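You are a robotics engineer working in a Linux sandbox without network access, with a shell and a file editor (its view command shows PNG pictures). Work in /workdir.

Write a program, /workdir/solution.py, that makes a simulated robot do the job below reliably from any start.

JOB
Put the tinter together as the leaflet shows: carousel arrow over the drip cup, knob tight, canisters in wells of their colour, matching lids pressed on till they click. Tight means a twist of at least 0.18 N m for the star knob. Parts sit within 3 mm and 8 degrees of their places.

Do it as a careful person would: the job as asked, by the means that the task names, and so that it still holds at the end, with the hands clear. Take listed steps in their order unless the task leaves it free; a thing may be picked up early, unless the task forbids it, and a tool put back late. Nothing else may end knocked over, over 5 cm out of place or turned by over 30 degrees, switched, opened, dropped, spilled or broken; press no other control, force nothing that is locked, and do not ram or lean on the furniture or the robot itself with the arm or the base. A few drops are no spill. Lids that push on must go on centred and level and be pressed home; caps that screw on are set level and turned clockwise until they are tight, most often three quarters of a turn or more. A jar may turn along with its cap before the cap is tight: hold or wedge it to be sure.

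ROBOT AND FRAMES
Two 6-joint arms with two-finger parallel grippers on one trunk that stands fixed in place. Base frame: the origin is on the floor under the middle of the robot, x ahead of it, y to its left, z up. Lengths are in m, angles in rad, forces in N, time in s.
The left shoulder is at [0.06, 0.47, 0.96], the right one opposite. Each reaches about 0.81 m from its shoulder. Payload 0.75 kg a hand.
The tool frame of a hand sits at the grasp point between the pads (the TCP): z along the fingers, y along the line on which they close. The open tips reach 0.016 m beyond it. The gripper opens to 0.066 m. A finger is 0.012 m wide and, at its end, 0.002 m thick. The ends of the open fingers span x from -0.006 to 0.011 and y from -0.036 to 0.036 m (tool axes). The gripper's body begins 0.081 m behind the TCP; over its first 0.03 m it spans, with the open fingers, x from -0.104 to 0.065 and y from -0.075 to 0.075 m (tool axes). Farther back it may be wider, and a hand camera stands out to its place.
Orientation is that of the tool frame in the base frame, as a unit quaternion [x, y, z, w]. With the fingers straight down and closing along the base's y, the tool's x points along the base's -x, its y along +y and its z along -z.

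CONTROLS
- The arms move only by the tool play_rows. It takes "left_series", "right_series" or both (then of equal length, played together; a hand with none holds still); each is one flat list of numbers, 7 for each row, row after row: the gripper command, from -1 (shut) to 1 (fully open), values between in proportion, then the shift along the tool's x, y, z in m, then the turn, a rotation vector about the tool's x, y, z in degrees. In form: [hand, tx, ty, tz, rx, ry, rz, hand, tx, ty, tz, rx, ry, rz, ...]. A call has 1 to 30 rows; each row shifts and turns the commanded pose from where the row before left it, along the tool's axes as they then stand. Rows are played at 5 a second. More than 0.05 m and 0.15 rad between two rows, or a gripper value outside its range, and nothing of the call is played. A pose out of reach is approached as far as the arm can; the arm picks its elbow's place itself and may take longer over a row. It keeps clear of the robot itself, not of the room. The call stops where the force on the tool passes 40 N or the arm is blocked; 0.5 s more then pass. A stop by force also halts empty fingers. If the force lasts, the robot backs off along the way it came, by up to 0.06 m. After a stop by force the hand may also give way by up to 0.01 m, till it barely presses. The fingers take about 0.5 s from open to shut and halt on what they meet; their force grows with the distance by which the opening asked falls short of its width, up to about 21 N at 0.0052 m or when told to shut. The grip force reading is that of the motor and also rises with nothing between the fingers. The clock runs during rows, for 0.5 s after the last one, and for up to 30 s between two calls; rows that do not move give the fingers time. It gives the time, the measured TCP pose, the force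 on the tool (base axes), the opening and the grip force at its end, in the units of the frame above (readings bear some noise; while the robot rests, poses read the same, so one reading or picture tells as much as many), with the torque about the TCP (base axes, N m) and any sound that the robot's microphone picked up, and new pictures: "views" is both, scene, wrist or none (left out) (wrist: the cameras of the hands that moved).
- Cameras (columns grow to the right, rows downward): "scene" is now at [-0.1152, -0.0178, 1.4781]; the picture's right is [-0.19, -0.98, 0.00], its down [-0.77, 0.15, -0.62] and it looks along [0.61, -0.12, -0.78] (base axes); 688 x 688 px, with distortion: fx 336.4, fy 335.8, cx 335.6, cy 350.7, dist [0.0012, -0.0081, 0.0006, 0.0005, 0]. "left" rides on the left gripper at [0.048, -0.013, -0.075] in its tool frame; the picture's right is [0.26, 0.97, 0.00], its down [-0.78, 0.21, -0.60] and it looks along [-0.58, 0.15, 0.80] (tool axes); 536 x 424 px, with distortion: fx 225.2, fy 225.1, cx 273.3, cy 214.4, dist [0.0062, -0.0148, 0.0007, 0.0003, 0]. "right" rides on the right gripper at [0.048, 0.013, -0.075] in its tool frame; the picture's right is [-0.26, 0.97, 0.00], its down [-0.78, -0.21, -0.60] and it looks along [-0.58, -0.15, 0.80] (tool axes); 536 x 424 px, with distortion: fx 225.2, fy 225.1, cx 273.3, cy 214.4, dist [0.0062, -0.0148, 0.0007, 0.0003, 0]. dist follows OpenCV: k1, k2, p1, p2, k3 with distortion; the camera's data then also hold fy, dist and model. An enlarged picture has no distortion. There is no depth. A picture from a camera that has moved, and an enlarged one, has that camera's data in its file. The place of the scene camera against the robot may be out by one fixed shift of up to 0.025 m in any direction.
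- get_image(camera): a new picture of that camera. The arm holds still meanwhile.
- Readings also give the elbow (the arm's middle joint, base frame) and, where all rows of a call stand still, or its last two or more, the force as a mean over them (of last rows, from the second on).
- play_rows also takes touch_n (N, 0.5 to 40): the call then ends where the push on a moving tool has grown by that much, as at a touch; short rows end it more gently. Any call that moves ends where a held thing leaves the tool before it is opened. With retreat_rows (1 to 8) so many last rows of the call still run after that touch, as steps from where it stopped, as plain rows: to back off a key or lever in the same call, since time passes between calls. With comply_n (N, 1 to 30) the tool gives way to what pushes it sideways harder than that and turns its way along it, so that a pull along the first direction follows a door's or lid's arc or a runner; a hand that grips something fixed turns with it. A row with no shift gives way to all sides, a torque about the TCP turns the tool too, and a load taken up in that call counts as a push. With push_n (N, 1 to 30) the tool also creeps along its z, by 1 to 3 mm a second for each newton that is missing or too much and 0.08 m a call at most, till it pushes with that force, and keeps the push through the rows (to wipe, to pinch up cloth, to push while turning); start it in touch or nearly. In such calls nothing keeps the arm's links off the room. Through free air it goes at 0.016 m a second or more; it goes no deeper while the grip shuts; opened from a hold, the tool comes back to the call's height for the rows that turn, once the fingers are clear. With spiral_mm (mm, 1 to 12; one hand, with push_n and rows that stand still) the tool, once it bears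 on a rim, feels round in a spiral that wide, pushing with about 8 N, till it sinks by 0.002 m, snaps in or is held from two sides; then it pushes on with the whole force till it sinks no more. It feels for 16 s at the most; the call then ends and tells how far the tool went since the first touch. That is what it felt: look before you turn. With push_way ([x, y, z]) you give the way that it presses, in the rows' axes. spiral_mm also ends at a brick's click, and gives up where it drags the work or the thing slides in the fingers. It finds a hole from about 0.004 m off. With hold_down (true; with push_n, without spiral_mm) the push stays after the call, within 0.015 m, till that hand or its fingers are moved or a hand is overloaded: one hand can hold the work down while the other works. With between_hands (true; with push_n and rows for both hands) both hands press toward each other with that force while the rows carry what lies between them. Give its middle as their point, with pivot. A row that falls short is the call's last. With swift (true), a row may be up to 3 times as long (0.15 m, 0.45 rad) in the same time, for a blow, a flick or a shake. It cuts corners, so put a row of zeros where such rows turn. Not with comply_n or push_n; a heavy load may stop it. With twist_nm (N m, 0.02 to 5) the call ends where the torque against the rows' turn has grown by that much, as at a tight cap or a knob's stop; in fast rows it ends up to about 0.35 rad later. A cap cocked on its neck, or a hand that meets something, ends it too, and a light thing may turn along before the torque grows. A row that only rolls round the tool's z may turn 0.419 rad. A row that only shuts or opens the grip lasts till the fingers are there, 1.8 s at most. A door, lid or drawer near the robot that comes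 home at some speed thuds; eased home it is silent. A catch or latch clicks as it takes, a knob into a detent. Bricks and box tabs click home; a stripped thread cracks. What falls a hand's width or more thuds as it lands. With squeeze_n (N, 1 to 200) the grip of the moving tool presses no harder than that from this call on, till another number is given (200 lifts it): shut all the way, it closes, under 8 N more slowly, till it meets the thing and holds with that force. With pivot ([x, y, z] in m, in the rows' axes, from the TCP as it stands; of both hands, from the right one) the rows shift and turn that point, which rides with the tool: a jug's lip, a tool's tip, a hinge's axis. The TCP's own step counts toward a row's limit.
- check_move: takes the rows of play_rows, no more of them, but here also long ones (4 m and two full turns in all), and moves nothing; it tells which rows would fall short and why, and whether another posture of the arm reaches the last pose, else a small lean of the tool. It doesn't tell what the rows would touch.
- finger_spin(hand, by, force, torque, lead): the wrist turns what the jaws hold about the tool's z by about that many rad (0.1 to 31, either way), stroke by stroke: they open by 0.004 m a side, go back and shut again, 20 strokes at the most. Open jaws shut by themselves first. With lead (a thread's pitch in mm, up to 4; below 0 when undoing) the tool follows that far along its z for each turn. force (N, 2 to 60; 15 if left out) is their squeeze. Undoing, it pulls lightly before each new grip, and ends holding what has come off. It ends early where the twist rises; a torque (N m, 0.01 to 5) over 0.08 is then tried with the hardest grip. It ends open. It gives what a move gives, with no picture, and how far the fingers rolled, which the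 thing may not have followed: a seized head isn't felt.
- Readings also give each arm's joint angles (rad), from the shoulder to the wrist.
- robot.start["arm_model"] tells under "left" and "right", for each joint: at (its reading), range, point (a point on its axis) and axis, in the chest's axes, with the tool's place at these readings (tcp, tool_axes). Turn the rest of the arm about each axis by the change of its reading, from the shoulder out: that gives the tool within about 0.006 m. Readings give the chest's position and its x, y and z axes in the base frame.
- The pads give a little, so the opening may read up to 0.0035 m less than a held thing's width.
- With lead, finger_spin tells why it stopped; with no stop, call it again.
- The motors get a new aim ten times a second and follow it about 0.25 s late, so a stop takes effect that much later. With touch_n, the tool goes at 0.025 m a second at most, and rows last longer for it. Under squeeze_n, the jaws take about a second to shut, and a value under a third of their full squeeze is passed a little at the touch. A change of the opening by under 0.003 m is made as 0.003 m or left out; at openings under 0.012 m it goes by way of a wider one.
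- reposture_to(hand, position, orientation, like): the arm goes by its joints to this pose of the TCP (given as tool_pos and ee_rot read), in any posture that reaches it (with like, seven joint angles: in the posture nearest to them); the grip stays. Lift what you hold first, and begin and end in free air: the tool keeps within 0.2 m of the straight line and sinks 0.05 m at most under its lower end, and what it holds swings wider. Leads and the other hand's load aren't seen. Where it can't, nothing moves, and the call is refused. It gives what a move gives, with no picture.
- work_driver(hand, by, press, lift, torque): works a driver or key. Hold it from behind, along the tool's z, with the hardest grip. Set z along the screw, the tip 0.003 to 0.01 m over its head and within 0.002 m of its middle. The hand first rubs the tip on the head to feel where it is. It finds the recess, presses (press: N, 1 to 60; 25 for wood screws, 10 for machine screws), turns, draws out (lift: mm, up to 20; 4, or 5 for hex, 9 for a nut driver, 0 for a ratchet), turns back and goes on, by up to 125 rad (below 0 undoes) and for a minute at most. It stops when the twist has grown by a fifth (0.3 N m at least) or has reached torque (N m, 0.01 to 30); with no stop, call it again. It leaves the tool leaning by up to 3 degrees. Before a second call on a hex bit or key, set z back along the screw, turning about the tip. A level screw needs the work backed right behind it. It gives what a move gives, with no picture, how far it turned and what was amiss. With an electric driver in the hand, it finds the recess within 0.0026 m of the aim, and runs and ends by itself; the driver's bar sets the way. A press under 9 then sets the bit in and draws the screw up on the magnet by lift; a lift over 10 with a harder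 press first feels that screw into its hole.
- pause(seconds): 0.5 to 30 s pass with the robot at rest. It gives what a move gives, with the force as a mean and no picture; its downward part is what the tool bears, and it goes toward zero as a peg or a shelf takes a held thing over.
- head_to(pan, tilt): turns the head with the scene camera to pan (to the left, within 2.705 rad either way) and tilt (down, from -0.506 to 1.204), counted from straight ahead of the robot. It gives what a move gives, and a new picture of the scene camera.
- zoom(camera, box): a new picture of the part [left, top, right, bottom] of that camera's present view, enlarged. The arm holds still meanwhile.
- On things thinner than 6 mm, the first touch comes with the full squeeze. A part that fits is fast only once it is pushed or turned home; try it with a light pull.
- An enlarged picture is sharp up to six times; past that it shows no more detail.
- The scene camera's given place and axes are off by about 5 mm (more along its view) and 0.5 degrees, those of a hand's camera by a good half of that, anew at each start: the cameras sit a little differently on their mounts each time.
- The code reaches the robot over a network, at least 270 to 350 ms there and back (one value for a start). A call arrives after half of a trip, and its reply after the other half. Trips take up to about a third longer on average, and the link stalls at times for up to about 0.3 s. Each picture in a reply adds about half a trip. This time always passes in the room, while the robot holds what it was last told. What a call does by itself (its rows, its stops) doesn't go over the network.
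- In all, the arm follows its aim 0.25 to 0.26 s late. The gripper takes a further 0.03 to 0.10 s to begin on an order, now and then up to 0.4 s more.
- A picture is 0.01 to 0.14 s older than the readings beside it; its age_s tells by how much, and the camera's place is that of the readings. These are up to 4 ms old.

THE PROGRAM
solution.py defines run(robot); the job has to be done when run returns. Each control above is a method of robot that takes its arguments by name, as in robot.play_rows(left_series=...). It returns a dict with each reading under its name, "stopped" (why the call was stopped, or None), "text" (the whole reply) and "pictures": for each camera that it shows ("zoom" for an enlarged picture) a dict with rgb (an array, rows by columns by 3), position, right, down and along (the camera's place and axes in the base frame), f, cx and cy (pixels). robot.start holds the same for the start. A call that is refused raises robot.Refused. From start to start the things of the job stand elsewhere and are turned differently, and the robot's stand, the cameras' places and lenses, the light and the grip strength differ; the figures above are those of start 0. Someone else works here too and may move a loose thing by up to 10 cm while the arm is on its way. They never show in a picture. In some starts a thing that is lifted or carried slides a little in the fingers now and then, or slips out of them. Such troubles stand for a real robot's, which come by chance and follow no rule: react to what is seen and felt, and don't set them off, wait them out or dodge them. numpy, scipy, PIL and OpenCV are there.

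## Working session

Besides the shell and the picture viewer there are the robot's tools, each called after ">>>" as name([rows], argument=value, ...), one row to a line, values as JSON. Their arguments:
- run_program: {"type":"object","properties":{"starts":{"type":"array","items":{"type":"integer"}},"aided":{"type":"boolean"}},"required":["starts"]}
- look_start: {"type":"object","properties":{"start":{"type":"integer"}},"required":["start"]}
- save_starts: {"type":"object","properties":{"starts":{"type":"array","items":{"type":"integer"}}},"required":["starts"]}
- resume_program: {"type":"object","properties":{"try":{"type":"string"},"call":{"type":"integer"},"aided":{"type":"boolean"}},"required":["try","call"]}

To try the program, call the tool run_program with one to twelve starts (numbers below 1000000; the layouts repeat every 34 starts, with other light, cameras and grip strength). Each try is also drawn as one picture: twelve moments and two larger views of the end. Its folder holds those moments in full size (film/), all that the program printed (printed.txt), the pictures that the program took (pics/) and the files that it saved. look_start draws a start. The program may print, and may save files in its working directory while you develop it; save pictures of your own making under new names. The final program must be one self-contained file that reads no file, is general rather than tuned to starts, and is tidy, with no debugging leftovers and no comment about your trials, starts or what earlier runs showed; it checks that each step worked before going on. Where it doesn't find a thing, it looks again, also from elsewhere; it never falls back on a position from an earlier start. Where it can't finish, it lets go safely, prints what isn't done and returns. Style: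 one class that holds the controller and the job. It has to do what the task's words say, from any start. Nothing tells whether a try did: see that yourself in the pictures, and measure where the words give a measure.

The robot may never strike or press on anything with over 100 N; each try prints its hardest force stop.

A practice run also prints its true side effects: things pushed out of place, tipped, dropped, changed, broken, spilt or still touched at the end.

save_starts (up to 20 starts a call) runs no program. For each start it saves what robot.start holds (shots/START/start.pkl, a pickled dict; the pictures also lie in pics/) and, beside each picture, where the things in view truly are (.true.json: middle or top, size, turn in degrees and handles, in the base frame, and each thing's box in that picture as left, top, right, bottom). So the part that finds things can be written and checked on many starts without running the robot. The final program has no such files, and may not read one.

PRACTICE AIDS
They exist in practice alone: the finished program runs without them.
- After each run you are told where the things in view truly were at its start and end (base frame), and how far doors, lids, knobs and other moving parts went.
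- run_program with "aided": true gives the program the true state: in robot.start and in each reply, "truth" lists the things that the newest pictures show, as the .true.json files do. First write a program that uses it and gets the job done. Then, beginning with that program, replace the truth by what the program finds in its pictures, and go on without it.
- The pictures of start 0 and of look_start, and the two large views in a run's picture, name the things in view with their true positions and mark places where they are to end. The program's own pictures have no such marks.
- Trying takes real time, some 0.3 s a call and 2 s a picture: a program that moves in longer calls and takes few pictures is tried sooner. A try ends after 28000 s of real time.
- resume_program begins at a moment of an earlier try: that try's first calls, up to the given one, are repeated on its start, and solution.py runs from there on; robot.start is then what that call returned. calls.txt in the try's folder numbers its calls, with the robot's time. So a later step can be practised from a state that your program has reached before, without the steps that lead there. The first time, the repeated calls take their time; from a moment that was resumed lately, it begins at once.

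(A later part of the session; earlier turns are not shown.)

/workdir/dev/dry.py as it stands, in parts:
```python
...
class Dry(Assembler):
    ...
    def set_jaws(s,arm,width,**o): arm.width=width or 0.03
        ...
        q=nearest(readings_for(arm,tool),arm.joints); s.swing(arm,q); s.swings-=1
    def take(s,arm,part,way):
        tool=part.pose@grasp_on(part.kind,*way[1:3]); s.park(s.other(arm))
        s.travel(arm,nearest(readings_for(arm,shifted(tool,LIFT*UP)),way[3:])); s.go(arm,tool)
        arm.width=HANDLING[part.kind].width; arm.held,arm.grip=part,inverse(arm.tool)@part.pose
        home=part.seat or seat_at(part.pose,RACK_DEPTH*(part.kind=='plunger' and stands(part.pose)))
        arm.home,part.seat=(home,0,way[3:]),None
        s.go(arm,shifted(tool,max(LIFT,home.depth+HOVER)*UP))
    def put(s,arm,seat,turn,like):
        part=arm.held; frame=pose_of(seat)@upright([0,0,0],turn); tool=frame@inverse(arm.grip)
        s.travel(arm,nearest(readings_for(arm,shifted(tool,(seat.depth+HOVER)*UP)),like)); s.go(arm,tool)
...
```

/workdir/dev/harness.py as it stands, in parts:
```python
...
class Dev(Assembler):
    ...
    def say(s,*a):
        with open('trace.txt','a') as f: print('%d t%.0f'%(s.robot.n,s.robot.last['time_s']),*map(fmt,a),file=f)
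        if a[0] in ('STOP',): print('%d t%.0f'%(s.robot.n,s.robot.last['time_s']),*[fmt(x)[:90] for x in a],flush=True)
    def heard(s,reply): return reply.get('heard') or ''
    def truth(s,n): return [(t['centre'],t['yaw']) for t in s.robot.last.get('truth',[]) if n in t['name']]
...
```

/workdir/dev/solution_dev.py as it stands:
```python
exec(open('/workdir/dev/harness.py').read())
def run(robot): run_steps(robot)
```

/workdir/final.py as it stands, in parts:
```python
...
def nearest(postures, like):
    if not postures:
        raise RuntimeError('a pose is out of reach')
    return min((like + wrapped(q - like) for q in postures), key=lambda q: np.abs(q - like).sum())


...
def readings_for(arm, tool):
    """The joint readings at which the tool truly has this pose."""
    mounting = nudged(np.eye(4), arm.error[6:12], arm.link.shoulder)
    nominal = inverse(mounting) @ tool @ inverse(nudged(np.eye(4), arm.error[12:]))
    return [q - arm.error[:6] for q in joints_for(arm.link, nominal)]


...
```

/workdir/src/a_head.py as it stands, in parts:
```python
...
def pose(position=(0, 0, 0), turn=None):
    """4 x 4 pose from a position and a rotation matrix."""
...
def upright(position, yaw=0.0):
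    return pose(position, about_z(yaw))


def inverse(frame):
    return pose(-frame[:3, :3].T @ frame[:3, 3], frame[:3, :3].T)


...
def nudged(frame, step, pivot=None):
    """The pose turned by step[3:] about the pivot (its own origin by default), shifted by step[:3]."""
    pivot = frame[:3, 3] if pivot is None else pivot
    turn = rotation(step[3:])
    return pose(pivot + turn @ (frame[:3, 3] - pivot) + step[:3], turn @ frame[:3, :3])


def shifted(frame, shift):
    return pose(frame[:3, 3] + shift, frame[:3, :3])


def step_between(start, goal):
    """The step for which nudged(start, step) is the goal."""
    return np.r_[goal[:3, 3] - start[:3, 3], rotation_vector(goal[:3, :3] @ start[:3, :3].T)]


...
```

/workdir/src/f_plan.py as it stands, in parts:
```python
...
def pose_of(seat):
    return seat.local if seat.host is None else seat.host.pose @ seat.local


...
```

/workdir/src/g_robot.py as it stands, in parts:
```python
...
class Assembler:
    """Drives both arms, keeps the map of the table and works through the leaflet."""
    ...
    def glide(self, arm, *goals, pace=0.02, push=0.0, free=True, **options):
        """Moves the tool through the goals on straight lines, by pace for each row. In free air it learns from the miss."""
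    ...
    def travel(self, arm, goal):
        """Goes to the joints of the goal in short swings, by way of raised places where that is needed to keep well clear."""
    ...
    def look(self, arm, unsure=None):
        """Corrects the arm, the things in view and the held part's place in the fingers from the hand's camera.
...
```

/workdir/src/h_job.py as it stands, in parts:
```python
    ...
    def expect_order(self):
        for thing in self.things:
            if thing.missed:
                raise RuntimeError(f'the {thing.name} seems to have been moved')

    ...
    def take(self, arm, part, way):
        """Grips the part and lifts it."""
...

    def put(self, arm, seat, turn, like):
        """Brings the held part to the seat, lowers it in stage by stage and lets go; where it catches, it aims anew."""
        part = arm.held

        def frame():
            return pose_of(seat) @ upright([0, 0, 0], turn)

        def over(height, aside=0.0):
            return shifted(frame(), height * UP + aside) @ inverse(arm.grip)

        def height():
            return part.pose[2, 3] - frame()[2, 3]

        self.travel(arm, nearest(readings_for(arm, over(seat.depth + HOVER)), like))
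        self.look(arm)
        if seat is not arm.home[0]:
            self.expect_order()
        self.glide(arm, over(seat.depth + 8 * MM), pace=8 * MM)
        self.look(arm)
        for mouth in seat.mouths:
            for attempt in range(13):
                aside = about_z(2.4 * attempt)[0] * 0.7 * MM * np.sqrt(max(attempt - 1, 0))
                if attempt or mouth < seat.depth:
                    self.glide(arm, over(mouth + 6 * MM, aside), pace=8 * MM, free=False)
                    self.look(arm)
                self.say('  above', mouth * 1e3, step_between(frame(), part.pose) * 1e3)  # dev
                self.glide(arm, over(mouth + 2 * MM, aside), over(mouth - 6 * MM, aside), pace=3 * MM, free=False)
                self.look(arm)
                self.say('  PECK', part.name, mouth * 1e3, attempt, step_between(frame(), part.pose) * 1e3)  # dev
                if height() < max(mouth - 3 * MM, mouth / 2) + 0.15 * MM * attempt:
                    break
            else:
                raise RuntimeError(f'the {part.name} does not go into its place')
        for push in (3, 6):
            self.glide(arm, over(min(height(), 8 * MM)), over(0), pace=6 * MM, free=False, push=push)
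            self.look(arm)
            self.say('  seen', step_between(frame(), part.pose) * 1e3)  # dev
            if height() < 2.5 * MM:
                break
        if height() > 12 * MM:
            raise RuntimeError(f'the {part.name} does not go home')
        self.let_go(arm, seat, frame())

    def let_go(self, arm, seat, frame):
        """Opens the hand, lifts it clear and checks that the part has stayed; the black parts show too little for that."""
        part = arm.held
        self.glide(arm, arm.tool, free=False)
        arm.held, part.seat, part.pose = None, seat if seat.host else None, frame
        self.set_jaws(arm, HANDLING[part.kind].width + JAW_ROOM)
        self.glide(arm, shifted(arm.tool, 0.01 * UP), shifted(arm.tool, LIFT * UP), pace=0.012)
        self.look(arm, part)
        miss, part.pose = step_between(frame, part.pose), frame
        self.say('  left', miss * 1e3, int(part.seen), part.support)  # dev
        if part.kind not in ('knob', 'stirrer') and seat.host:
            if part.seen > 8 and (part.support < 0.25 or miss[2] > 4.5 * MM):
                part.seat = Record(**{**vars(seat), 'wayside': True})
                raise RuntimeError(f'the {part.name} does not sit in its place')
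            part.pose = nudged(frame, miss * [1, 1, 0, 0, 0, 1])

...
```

```bash
cd /workdir; python - <<'E'
h=open('src/h_job.py').read()
def sub(s,a,b):
    assert s.count(a)==1,(s.count(a),a); return s.replace(a,b)
a=h.index("    def put(self, arm, seat, turn, like):"); b=h.index("    def let_go(self")
h=h[:a]+'''    def put(self, arm, seat, turn, like):
        """Brings the held part to the seat, lowers it in stage by stage and lets go."""
        part = arm.held

        def frame():
            return pose_of(seat) @ upright([0, 0, 0], turn)

        def over(height, aside=0.0):
            return shifted(frame(), height * UP + aside) @ inverse(arm.grip)

        def offset():
            return part.pose[:3, 3] - frame()[:3, 3]

        self.travel(arm, nearest(readings_for(arm, over(seat.depth + HOVER)), like))
        self.look(arm)
        if seat is not arm.home[0]:
            self.expect_order()
        self.glide(arm, over(seat.depth + 8 * MM), pace=8 * MM)
        self.look(arm)
        for mouth in seat.mouths:
            self.enter(arm, mouth, over, offset)
        for push in (3, 6):
            self.glide(arm, over(min(offset()[2], 8 * MM)), over(0), pace=6 * MM, free=False, push=push)
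            self.look(arm)
            self.say('  seen', step_between(frame(), part.pose) * 1e3)  # dev
            if offset()[2] < 2.5 * MM:
                break
        if offset()[2] > 12 * MM:
            raise RuntimeError(f'the {part.name} does not go home')
        self.let_go(arm, seat, frame())

    def enter(self, arm, mouth, over, offset):
        """Lowers the held part through a mouth. Where it catches, it is lifted and aimed at the likeliest place
        that is left, allowing for how far off the arm tends to land."""
        spots = np.mgrid[-14:15, -14:15, 0:1].reshape(3, -1).T * 0.25 * MM
        belief, aside, misses = np.exp(-np.linalg.norm(spots, axis=1) / (0.6 * MM)), np.zeros(3), []
        for attempt in range(16):
            if attempt or offset()[2] > mouth + 12 * MM:
                self.glide(arm, over(mouth + 6 * MM, aside), pace=8 * MM, free=False)
                self.look(arm)
            self.say('  above', mouth * 1e3, offset() * 1e3, aside * 1e3)  # dev
            self.glide(arm, over(mouth + 2 * MM, aside), over(mouth - 6 * MM, aside), pace=3 * MM, free=False)
            self.look(arm)
            self.say('  PECK', arm.held.name, mouth * 1e3, attempt, offset() * 1e3)  # dev
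            if offset()[2] < max(mouth - 3 * MM, mouth / 2) + min(0.3 * attempt, 1.2) * MM:
                return
            landed = offset() * [1, 1, 0]
            misses.append(landed - aside)
            belief *= 1 - 0.85 * np.exp(-np.sum((spots - landed) ** 2, 1) / (0.7 * MM) ** 2)
            aside = spots[belief.argmax()] - np.sum(misses, 0) / (len(misses) + 0.5)
        raise RuntimeError(f'the {arm.held.name} does not go into its place')

'''+h[b:]
open('src/h_job.py','w').write(h)
s=open('dev/harness.py').read()
s=sub(s,"    def heard(s,reply)","""    def take(s,arm,part,way):
        Assembler.take(s,arm,part,way)
        drops=s.cfg.get('drop',{}); k=part.name if part.name in drops else part.kind
        if drops.get(k):
            tilt=drops[k].pop(0)
            if tilt is not None:
                if tilt: s.glide(arm,nudged(arm.tool,np.r_[0,0,0,tilt*DEG*arm.tool[:3,1]]))
                s.say('DROPPING',part.name); s.set_jaws(arm,arm.width+.012)
    def heard(s,reply)""")
open('dev/harness.py','w').write(s)
E
cp dev/solution_dev.py solution.py
cat > dev/cfg.json <<'E'
{"until":8,"loose":true,"drop":{"cup":[35],"spacer":[40],"knob":[35],"green canister":[20],"red canister":[-25],"blue canister":[0],"yellow canister":[20]}}
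E
```

```text
(no output)
```

>>> run_program(starts=[117,118])

```text
start 117: the program ran to its end; ended at 1281 s after 621 calls; force stops 0; side effects: none; picture: runs/031_start117/film.png
truly, at the start (base frame, m): drip cup middle [0.377, 0.325, 0.756], turned -76.0 degrees; tinter carousel middle [0.487, 0.121, 0.757], turned -76.0 degrees; brass spacer middle [0.507, 0.295, 0.744], turned -63.0 degrees; red tint canister middle [0.327, -0.387, 0.777], turned -4.0 degrees; tint stirrer middle [0.619, -0.209, 0.794], turned 10.0 degrees; pump plunger middle [0.733, -0.286, 0.799], turned -96.0 degrees; yellow tint canister middle [0.435, -0.242, 0.777], turned 18.0 degrees; tint stirrer middle [0.63, -0.291, 0.794], turned 25.0 degrees; pump plunger middle [0.728, -0.335, 0.799], turned -96.0 degrees; blue tint canister middle [0.439, -0.516, 0.777], turned -1.0 degrees; tint stirrer middle [0.626, -0.354, 0.794], turned -8.0 degrees; pump plunger middle [0.723, -0.385, 0.799], turned -96.0 degrees; green tint canister middle [0.454, -0.326, 0.777], turned 6.0 degrees; tint stirrer middle [0.604, -0.489, 0.794], turned -9.0 degrees; pump plunger middle [0.717, -0.435, 0.799], turned -96.0 degrees; star knob middle [0.601, 0.303, 0.754], turned -83.0 degrees
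truly, at the end (base frame, m): drip cup middle [0.406, 0.238, 0.756], turned 111.0 degrees; tinter carousel middle [0.54, -0.11, 0.827], turned -90.0 degrees; brass spacer middle [0.54, -0.11, 0.848], turned -115.0 degrees; red tint canister middle [0.327, -0.387, 0.777], turned -4.0 degrees; tint stirrer middle [0.338, -0.268, 0.794], turned 41.0 degrees; pump plunger middle [0.733, -0.286, 0.799], turned -96.0 degrees; yellow tint canister middle [0.435, -0.242, 0.777], turned 18.0 degrees; tint stirrer middle [0.63, -0.291, 0.794], turned 25.0 degrees; pump plunger middle [0.728, -0.335, 0.799], turned -96.0 degrees; blue tint canister middle [0.439, -0.516, 0.777], turned -1.0 degrees; tint stirrer middle [0.626, -0.354, 0.794], turned -8.0 degrees; pump plunger middle [0.723, -0.385, 0.799], turned -96.0 degrees; green tint canister middle [0.502, -0.203, 0.774], turned 112.0 degrees; tint stirrer middle [0.604, -0.489, 0.794], turned -9.0 degrees; pump plunger middle [0.717, -0.435, 0.799], turned -96.0 degrees; star knob middle [0.54, -0.11, 0.874], turned 179.0 degrees
Fitting the spacer: the spacer is not where it was.
Fitting the knob: the knob is not where it was.
Fitting the green canister: the green canister does not sit in its place.
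Fitting the green canister: the green canister is not to be seen.
Fitting the green canister: the green canister is not to be seen.
Fitting the green canister: the green canister is not to be seen.
Fitting the green canister: the green canister is not to be seen.
Fitting the green canister: the green canister is not to be seen.
Fitting the green canister: the green canister is not to be seen.
Fitting the green canister: the green canister is not to be seen.
Fitting the green canister: the green canister is not to be seen.
Fitting the green canister: the green canister is not to be seen.
Fitting the green canister: the green canister is not to be seen.
Fitting the green canister: the green canister is not to be seen.
Fitting the green canister: the green canister is not to be seen.
Fitting the green canister: the green canister is not to be seen.
Giving up: the green canister could not be fitted.
Not done: green canister on the carousel, red canister on the carousel, blue canister on the carousel, yellow canister on the carousel, stirrer on the green canister, stirrer on the red canister, stirrer on the blue canister, stirrer on the yellow canister, green lid on the green canister, red lid on the red canister, blue lid on the blue canister, yellow lid on the yellow canister, plunger on the green canister, plunger on the red canister, plunger on the blue canister, plunger on the yellow canister

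start 118: the program ran to its end; ended at 2302 s after 1123 calls; force stops 1, the hardest at 46 N; side effects: none; picture: runs/031_start118/film.png
truly, at the start (base frame, m): drip cup middle [0.334, 0.21, 0.756], turned -112.0 degrees; tinter carousel middle [0.523, 0.124, 0.757], turned -85.0 degrees; brass spacer middle [0.5, 0.345, 0.744], turned -78.0 degrees; red tint canister middle [0.358, -0.414, 0.777], turned 14.0 degrees; tint stirrer middle [0.602, -0.22, 0.794], turned -1.0 degrees; pump plunger middle [0.721, -0.282, 0.799], turned -79.0 degrees; yellow tint canister middle [0.378, -0.257, 0.777], turned -12.0 degrees; tint stirrer middle [0.66, -0.312, 0.794], turned -4.0 degrees; pump plunger middle [0.731, -0.331, 0.799], turned -79.0 degrees; blue tint canister middle [0.44, -0.509, 0.777], turned -16.0 degrees; tint stirrer middle [0.623, -0.404, 0.794], turned -10.0 degrees; pump plunger middle [0.74, -0.38, 0.799], turned -79.0 degrees; green tint canister middle [0.455, -0.335, 0.777], turned 2.0 degrees; tint stirrer middle [0.621, -0.508, 0.794], turned 6.0 degrees; pump plunger middle [0.749, -0.429, 0.799], turned -79.0 degrees; star knob middle [0.635, 0.341, 0.754], turned -81.0 degrees
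truly, at the end (base frame, m): drip cup middle [0.45, -0.11, 0.764], turned -68.0 degrees; tinter carousel middle [0.54, -0.11, 0.827], turned -90.0 degrees; brass spacer middle [0.54, -0.11, 0.848], turned -134.0 degrees; red tint canister middle [0.358, -0.414, 0.777], turned 14.0 degrees; tint stirrer middle [0.348, -0.166, 0.794], turned 26.0 degrees; pump plunger middle [0.721, -0.282, 0.799], turned -79.0 degrees; yellow tint canister middle [0.378, -0.257, 0.777], turned -12.0 degrees; tint stirrer middle [0.66, -0.312, 0.794], turned -4.0 degrees; pump plunger middle [0.731, -0.331, 0.799], turned -79.0 degrees; blue tint canister middle [0.44, -0.509, 0.777], turned -16.0 degrees; tint stirrer middle [0.623, -0.404, 0.794], turned -10.0 degrees; pump plunger middle [0.74, -0.38, 0.799], turned -79.0 degrees; green tint canister middle [0.544, -0.405, 0.759], turned 66.0 degrees; tint stirrer middle [0.621, -0.508, 0.794], turned 6.0 degrees; pump plunger middle [0.749, -0.429, 0.799], turned -79.0 degrees; star knob middle [0.54, -0.11, 0.874], turned 135.0 degrees
23 t40 STOP stopped in row 6 (left hand): the force on the tool passed its limit at 46 N (the readings
Fitting the cup: the left arm was stopped: stopped in row 6 (left hand): the force on the tool passed its limit at 46 N (the readings are from after the stop); the commanded pose is now the measured one.
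Fitting the spacer: the spacer is not where it was.
Fitting the knob: the knob is not where it was.
Fitting the knob: the knob is not to be seen.
Fitting the knob: the knob is not to be seen.
Fitting the knob: the knob is not to be seen.
Fitting the knob: the knob is not to be seen.
Fitting the knob: the knob is not to be seen.
Fitting the knob: the knob is not to be seen.
Fitting the knob: the knob is not to be seen.
Fitting the knob: the knob does not go into its place.
Fitting the green canister: the green canister does not sit in its place.
Fitting the green canister: the green canister is not to be seen.
Fitting the green canister: the green canister is not to be seen.
Fitting the green canister: the green canister is not to be seen.
Fitting the green canister: the green canister is not to be seen.
Fitting the green canister: the green canister is not to be seen.
Fitting the green canister: the green canister is not to be seen.
Fitting the green canister: the green canister is not to be seen.
Fitting the green canister: the green canister is not to be seen.
Fitting the green canister: the green canister is not to be seen.
Fitting the green canister: the green canister is not to be seen.
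Fitting the green canister: the green canister is not to be seen.
Fitting the green canister: the green canister is not to be seen.
Fitting the green canister: the green canister is not to be seen.
Giving up: the green canister could not be fitted.
Not done: green canister on the carousel, red canister on the carousel, blue canister on the carousel, yellow canister on the carousel, stirrer on the green canister, stirrer on the red canister, stirrer on the blue canister, stirrer on the yellow canister, green lid on the green canister, red lid on the red canister, blue lid on the blue canister, yellow lid on the yellow canister, plunger on the green canister, plunger on the red canister, plunger on the blue canister, plunger on the yellow canister
```

```bash
cd /workdir && ls && cat dev/cfg.json && wc -l src/*
```

```text
dev
final.py
pics
runs
shots
solution.py
src
start0
tools
{"until":8,"loose":true,"drop":{"cup":[35],"spacer":[40],"knob":[35],"green canister":[20],"red canister":[-25],"blue canister":[0],"yellow canister":[20]}}
   98 src/a_head.py
  143 src/b_shapes.py
  281 src/c_vision.py
  174 src/d_search.py
  146 src/e_arm.py
  115 src/f_plan.py
  328 src/g_robot.py
  370 src/h_job.py
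 1655 total
```

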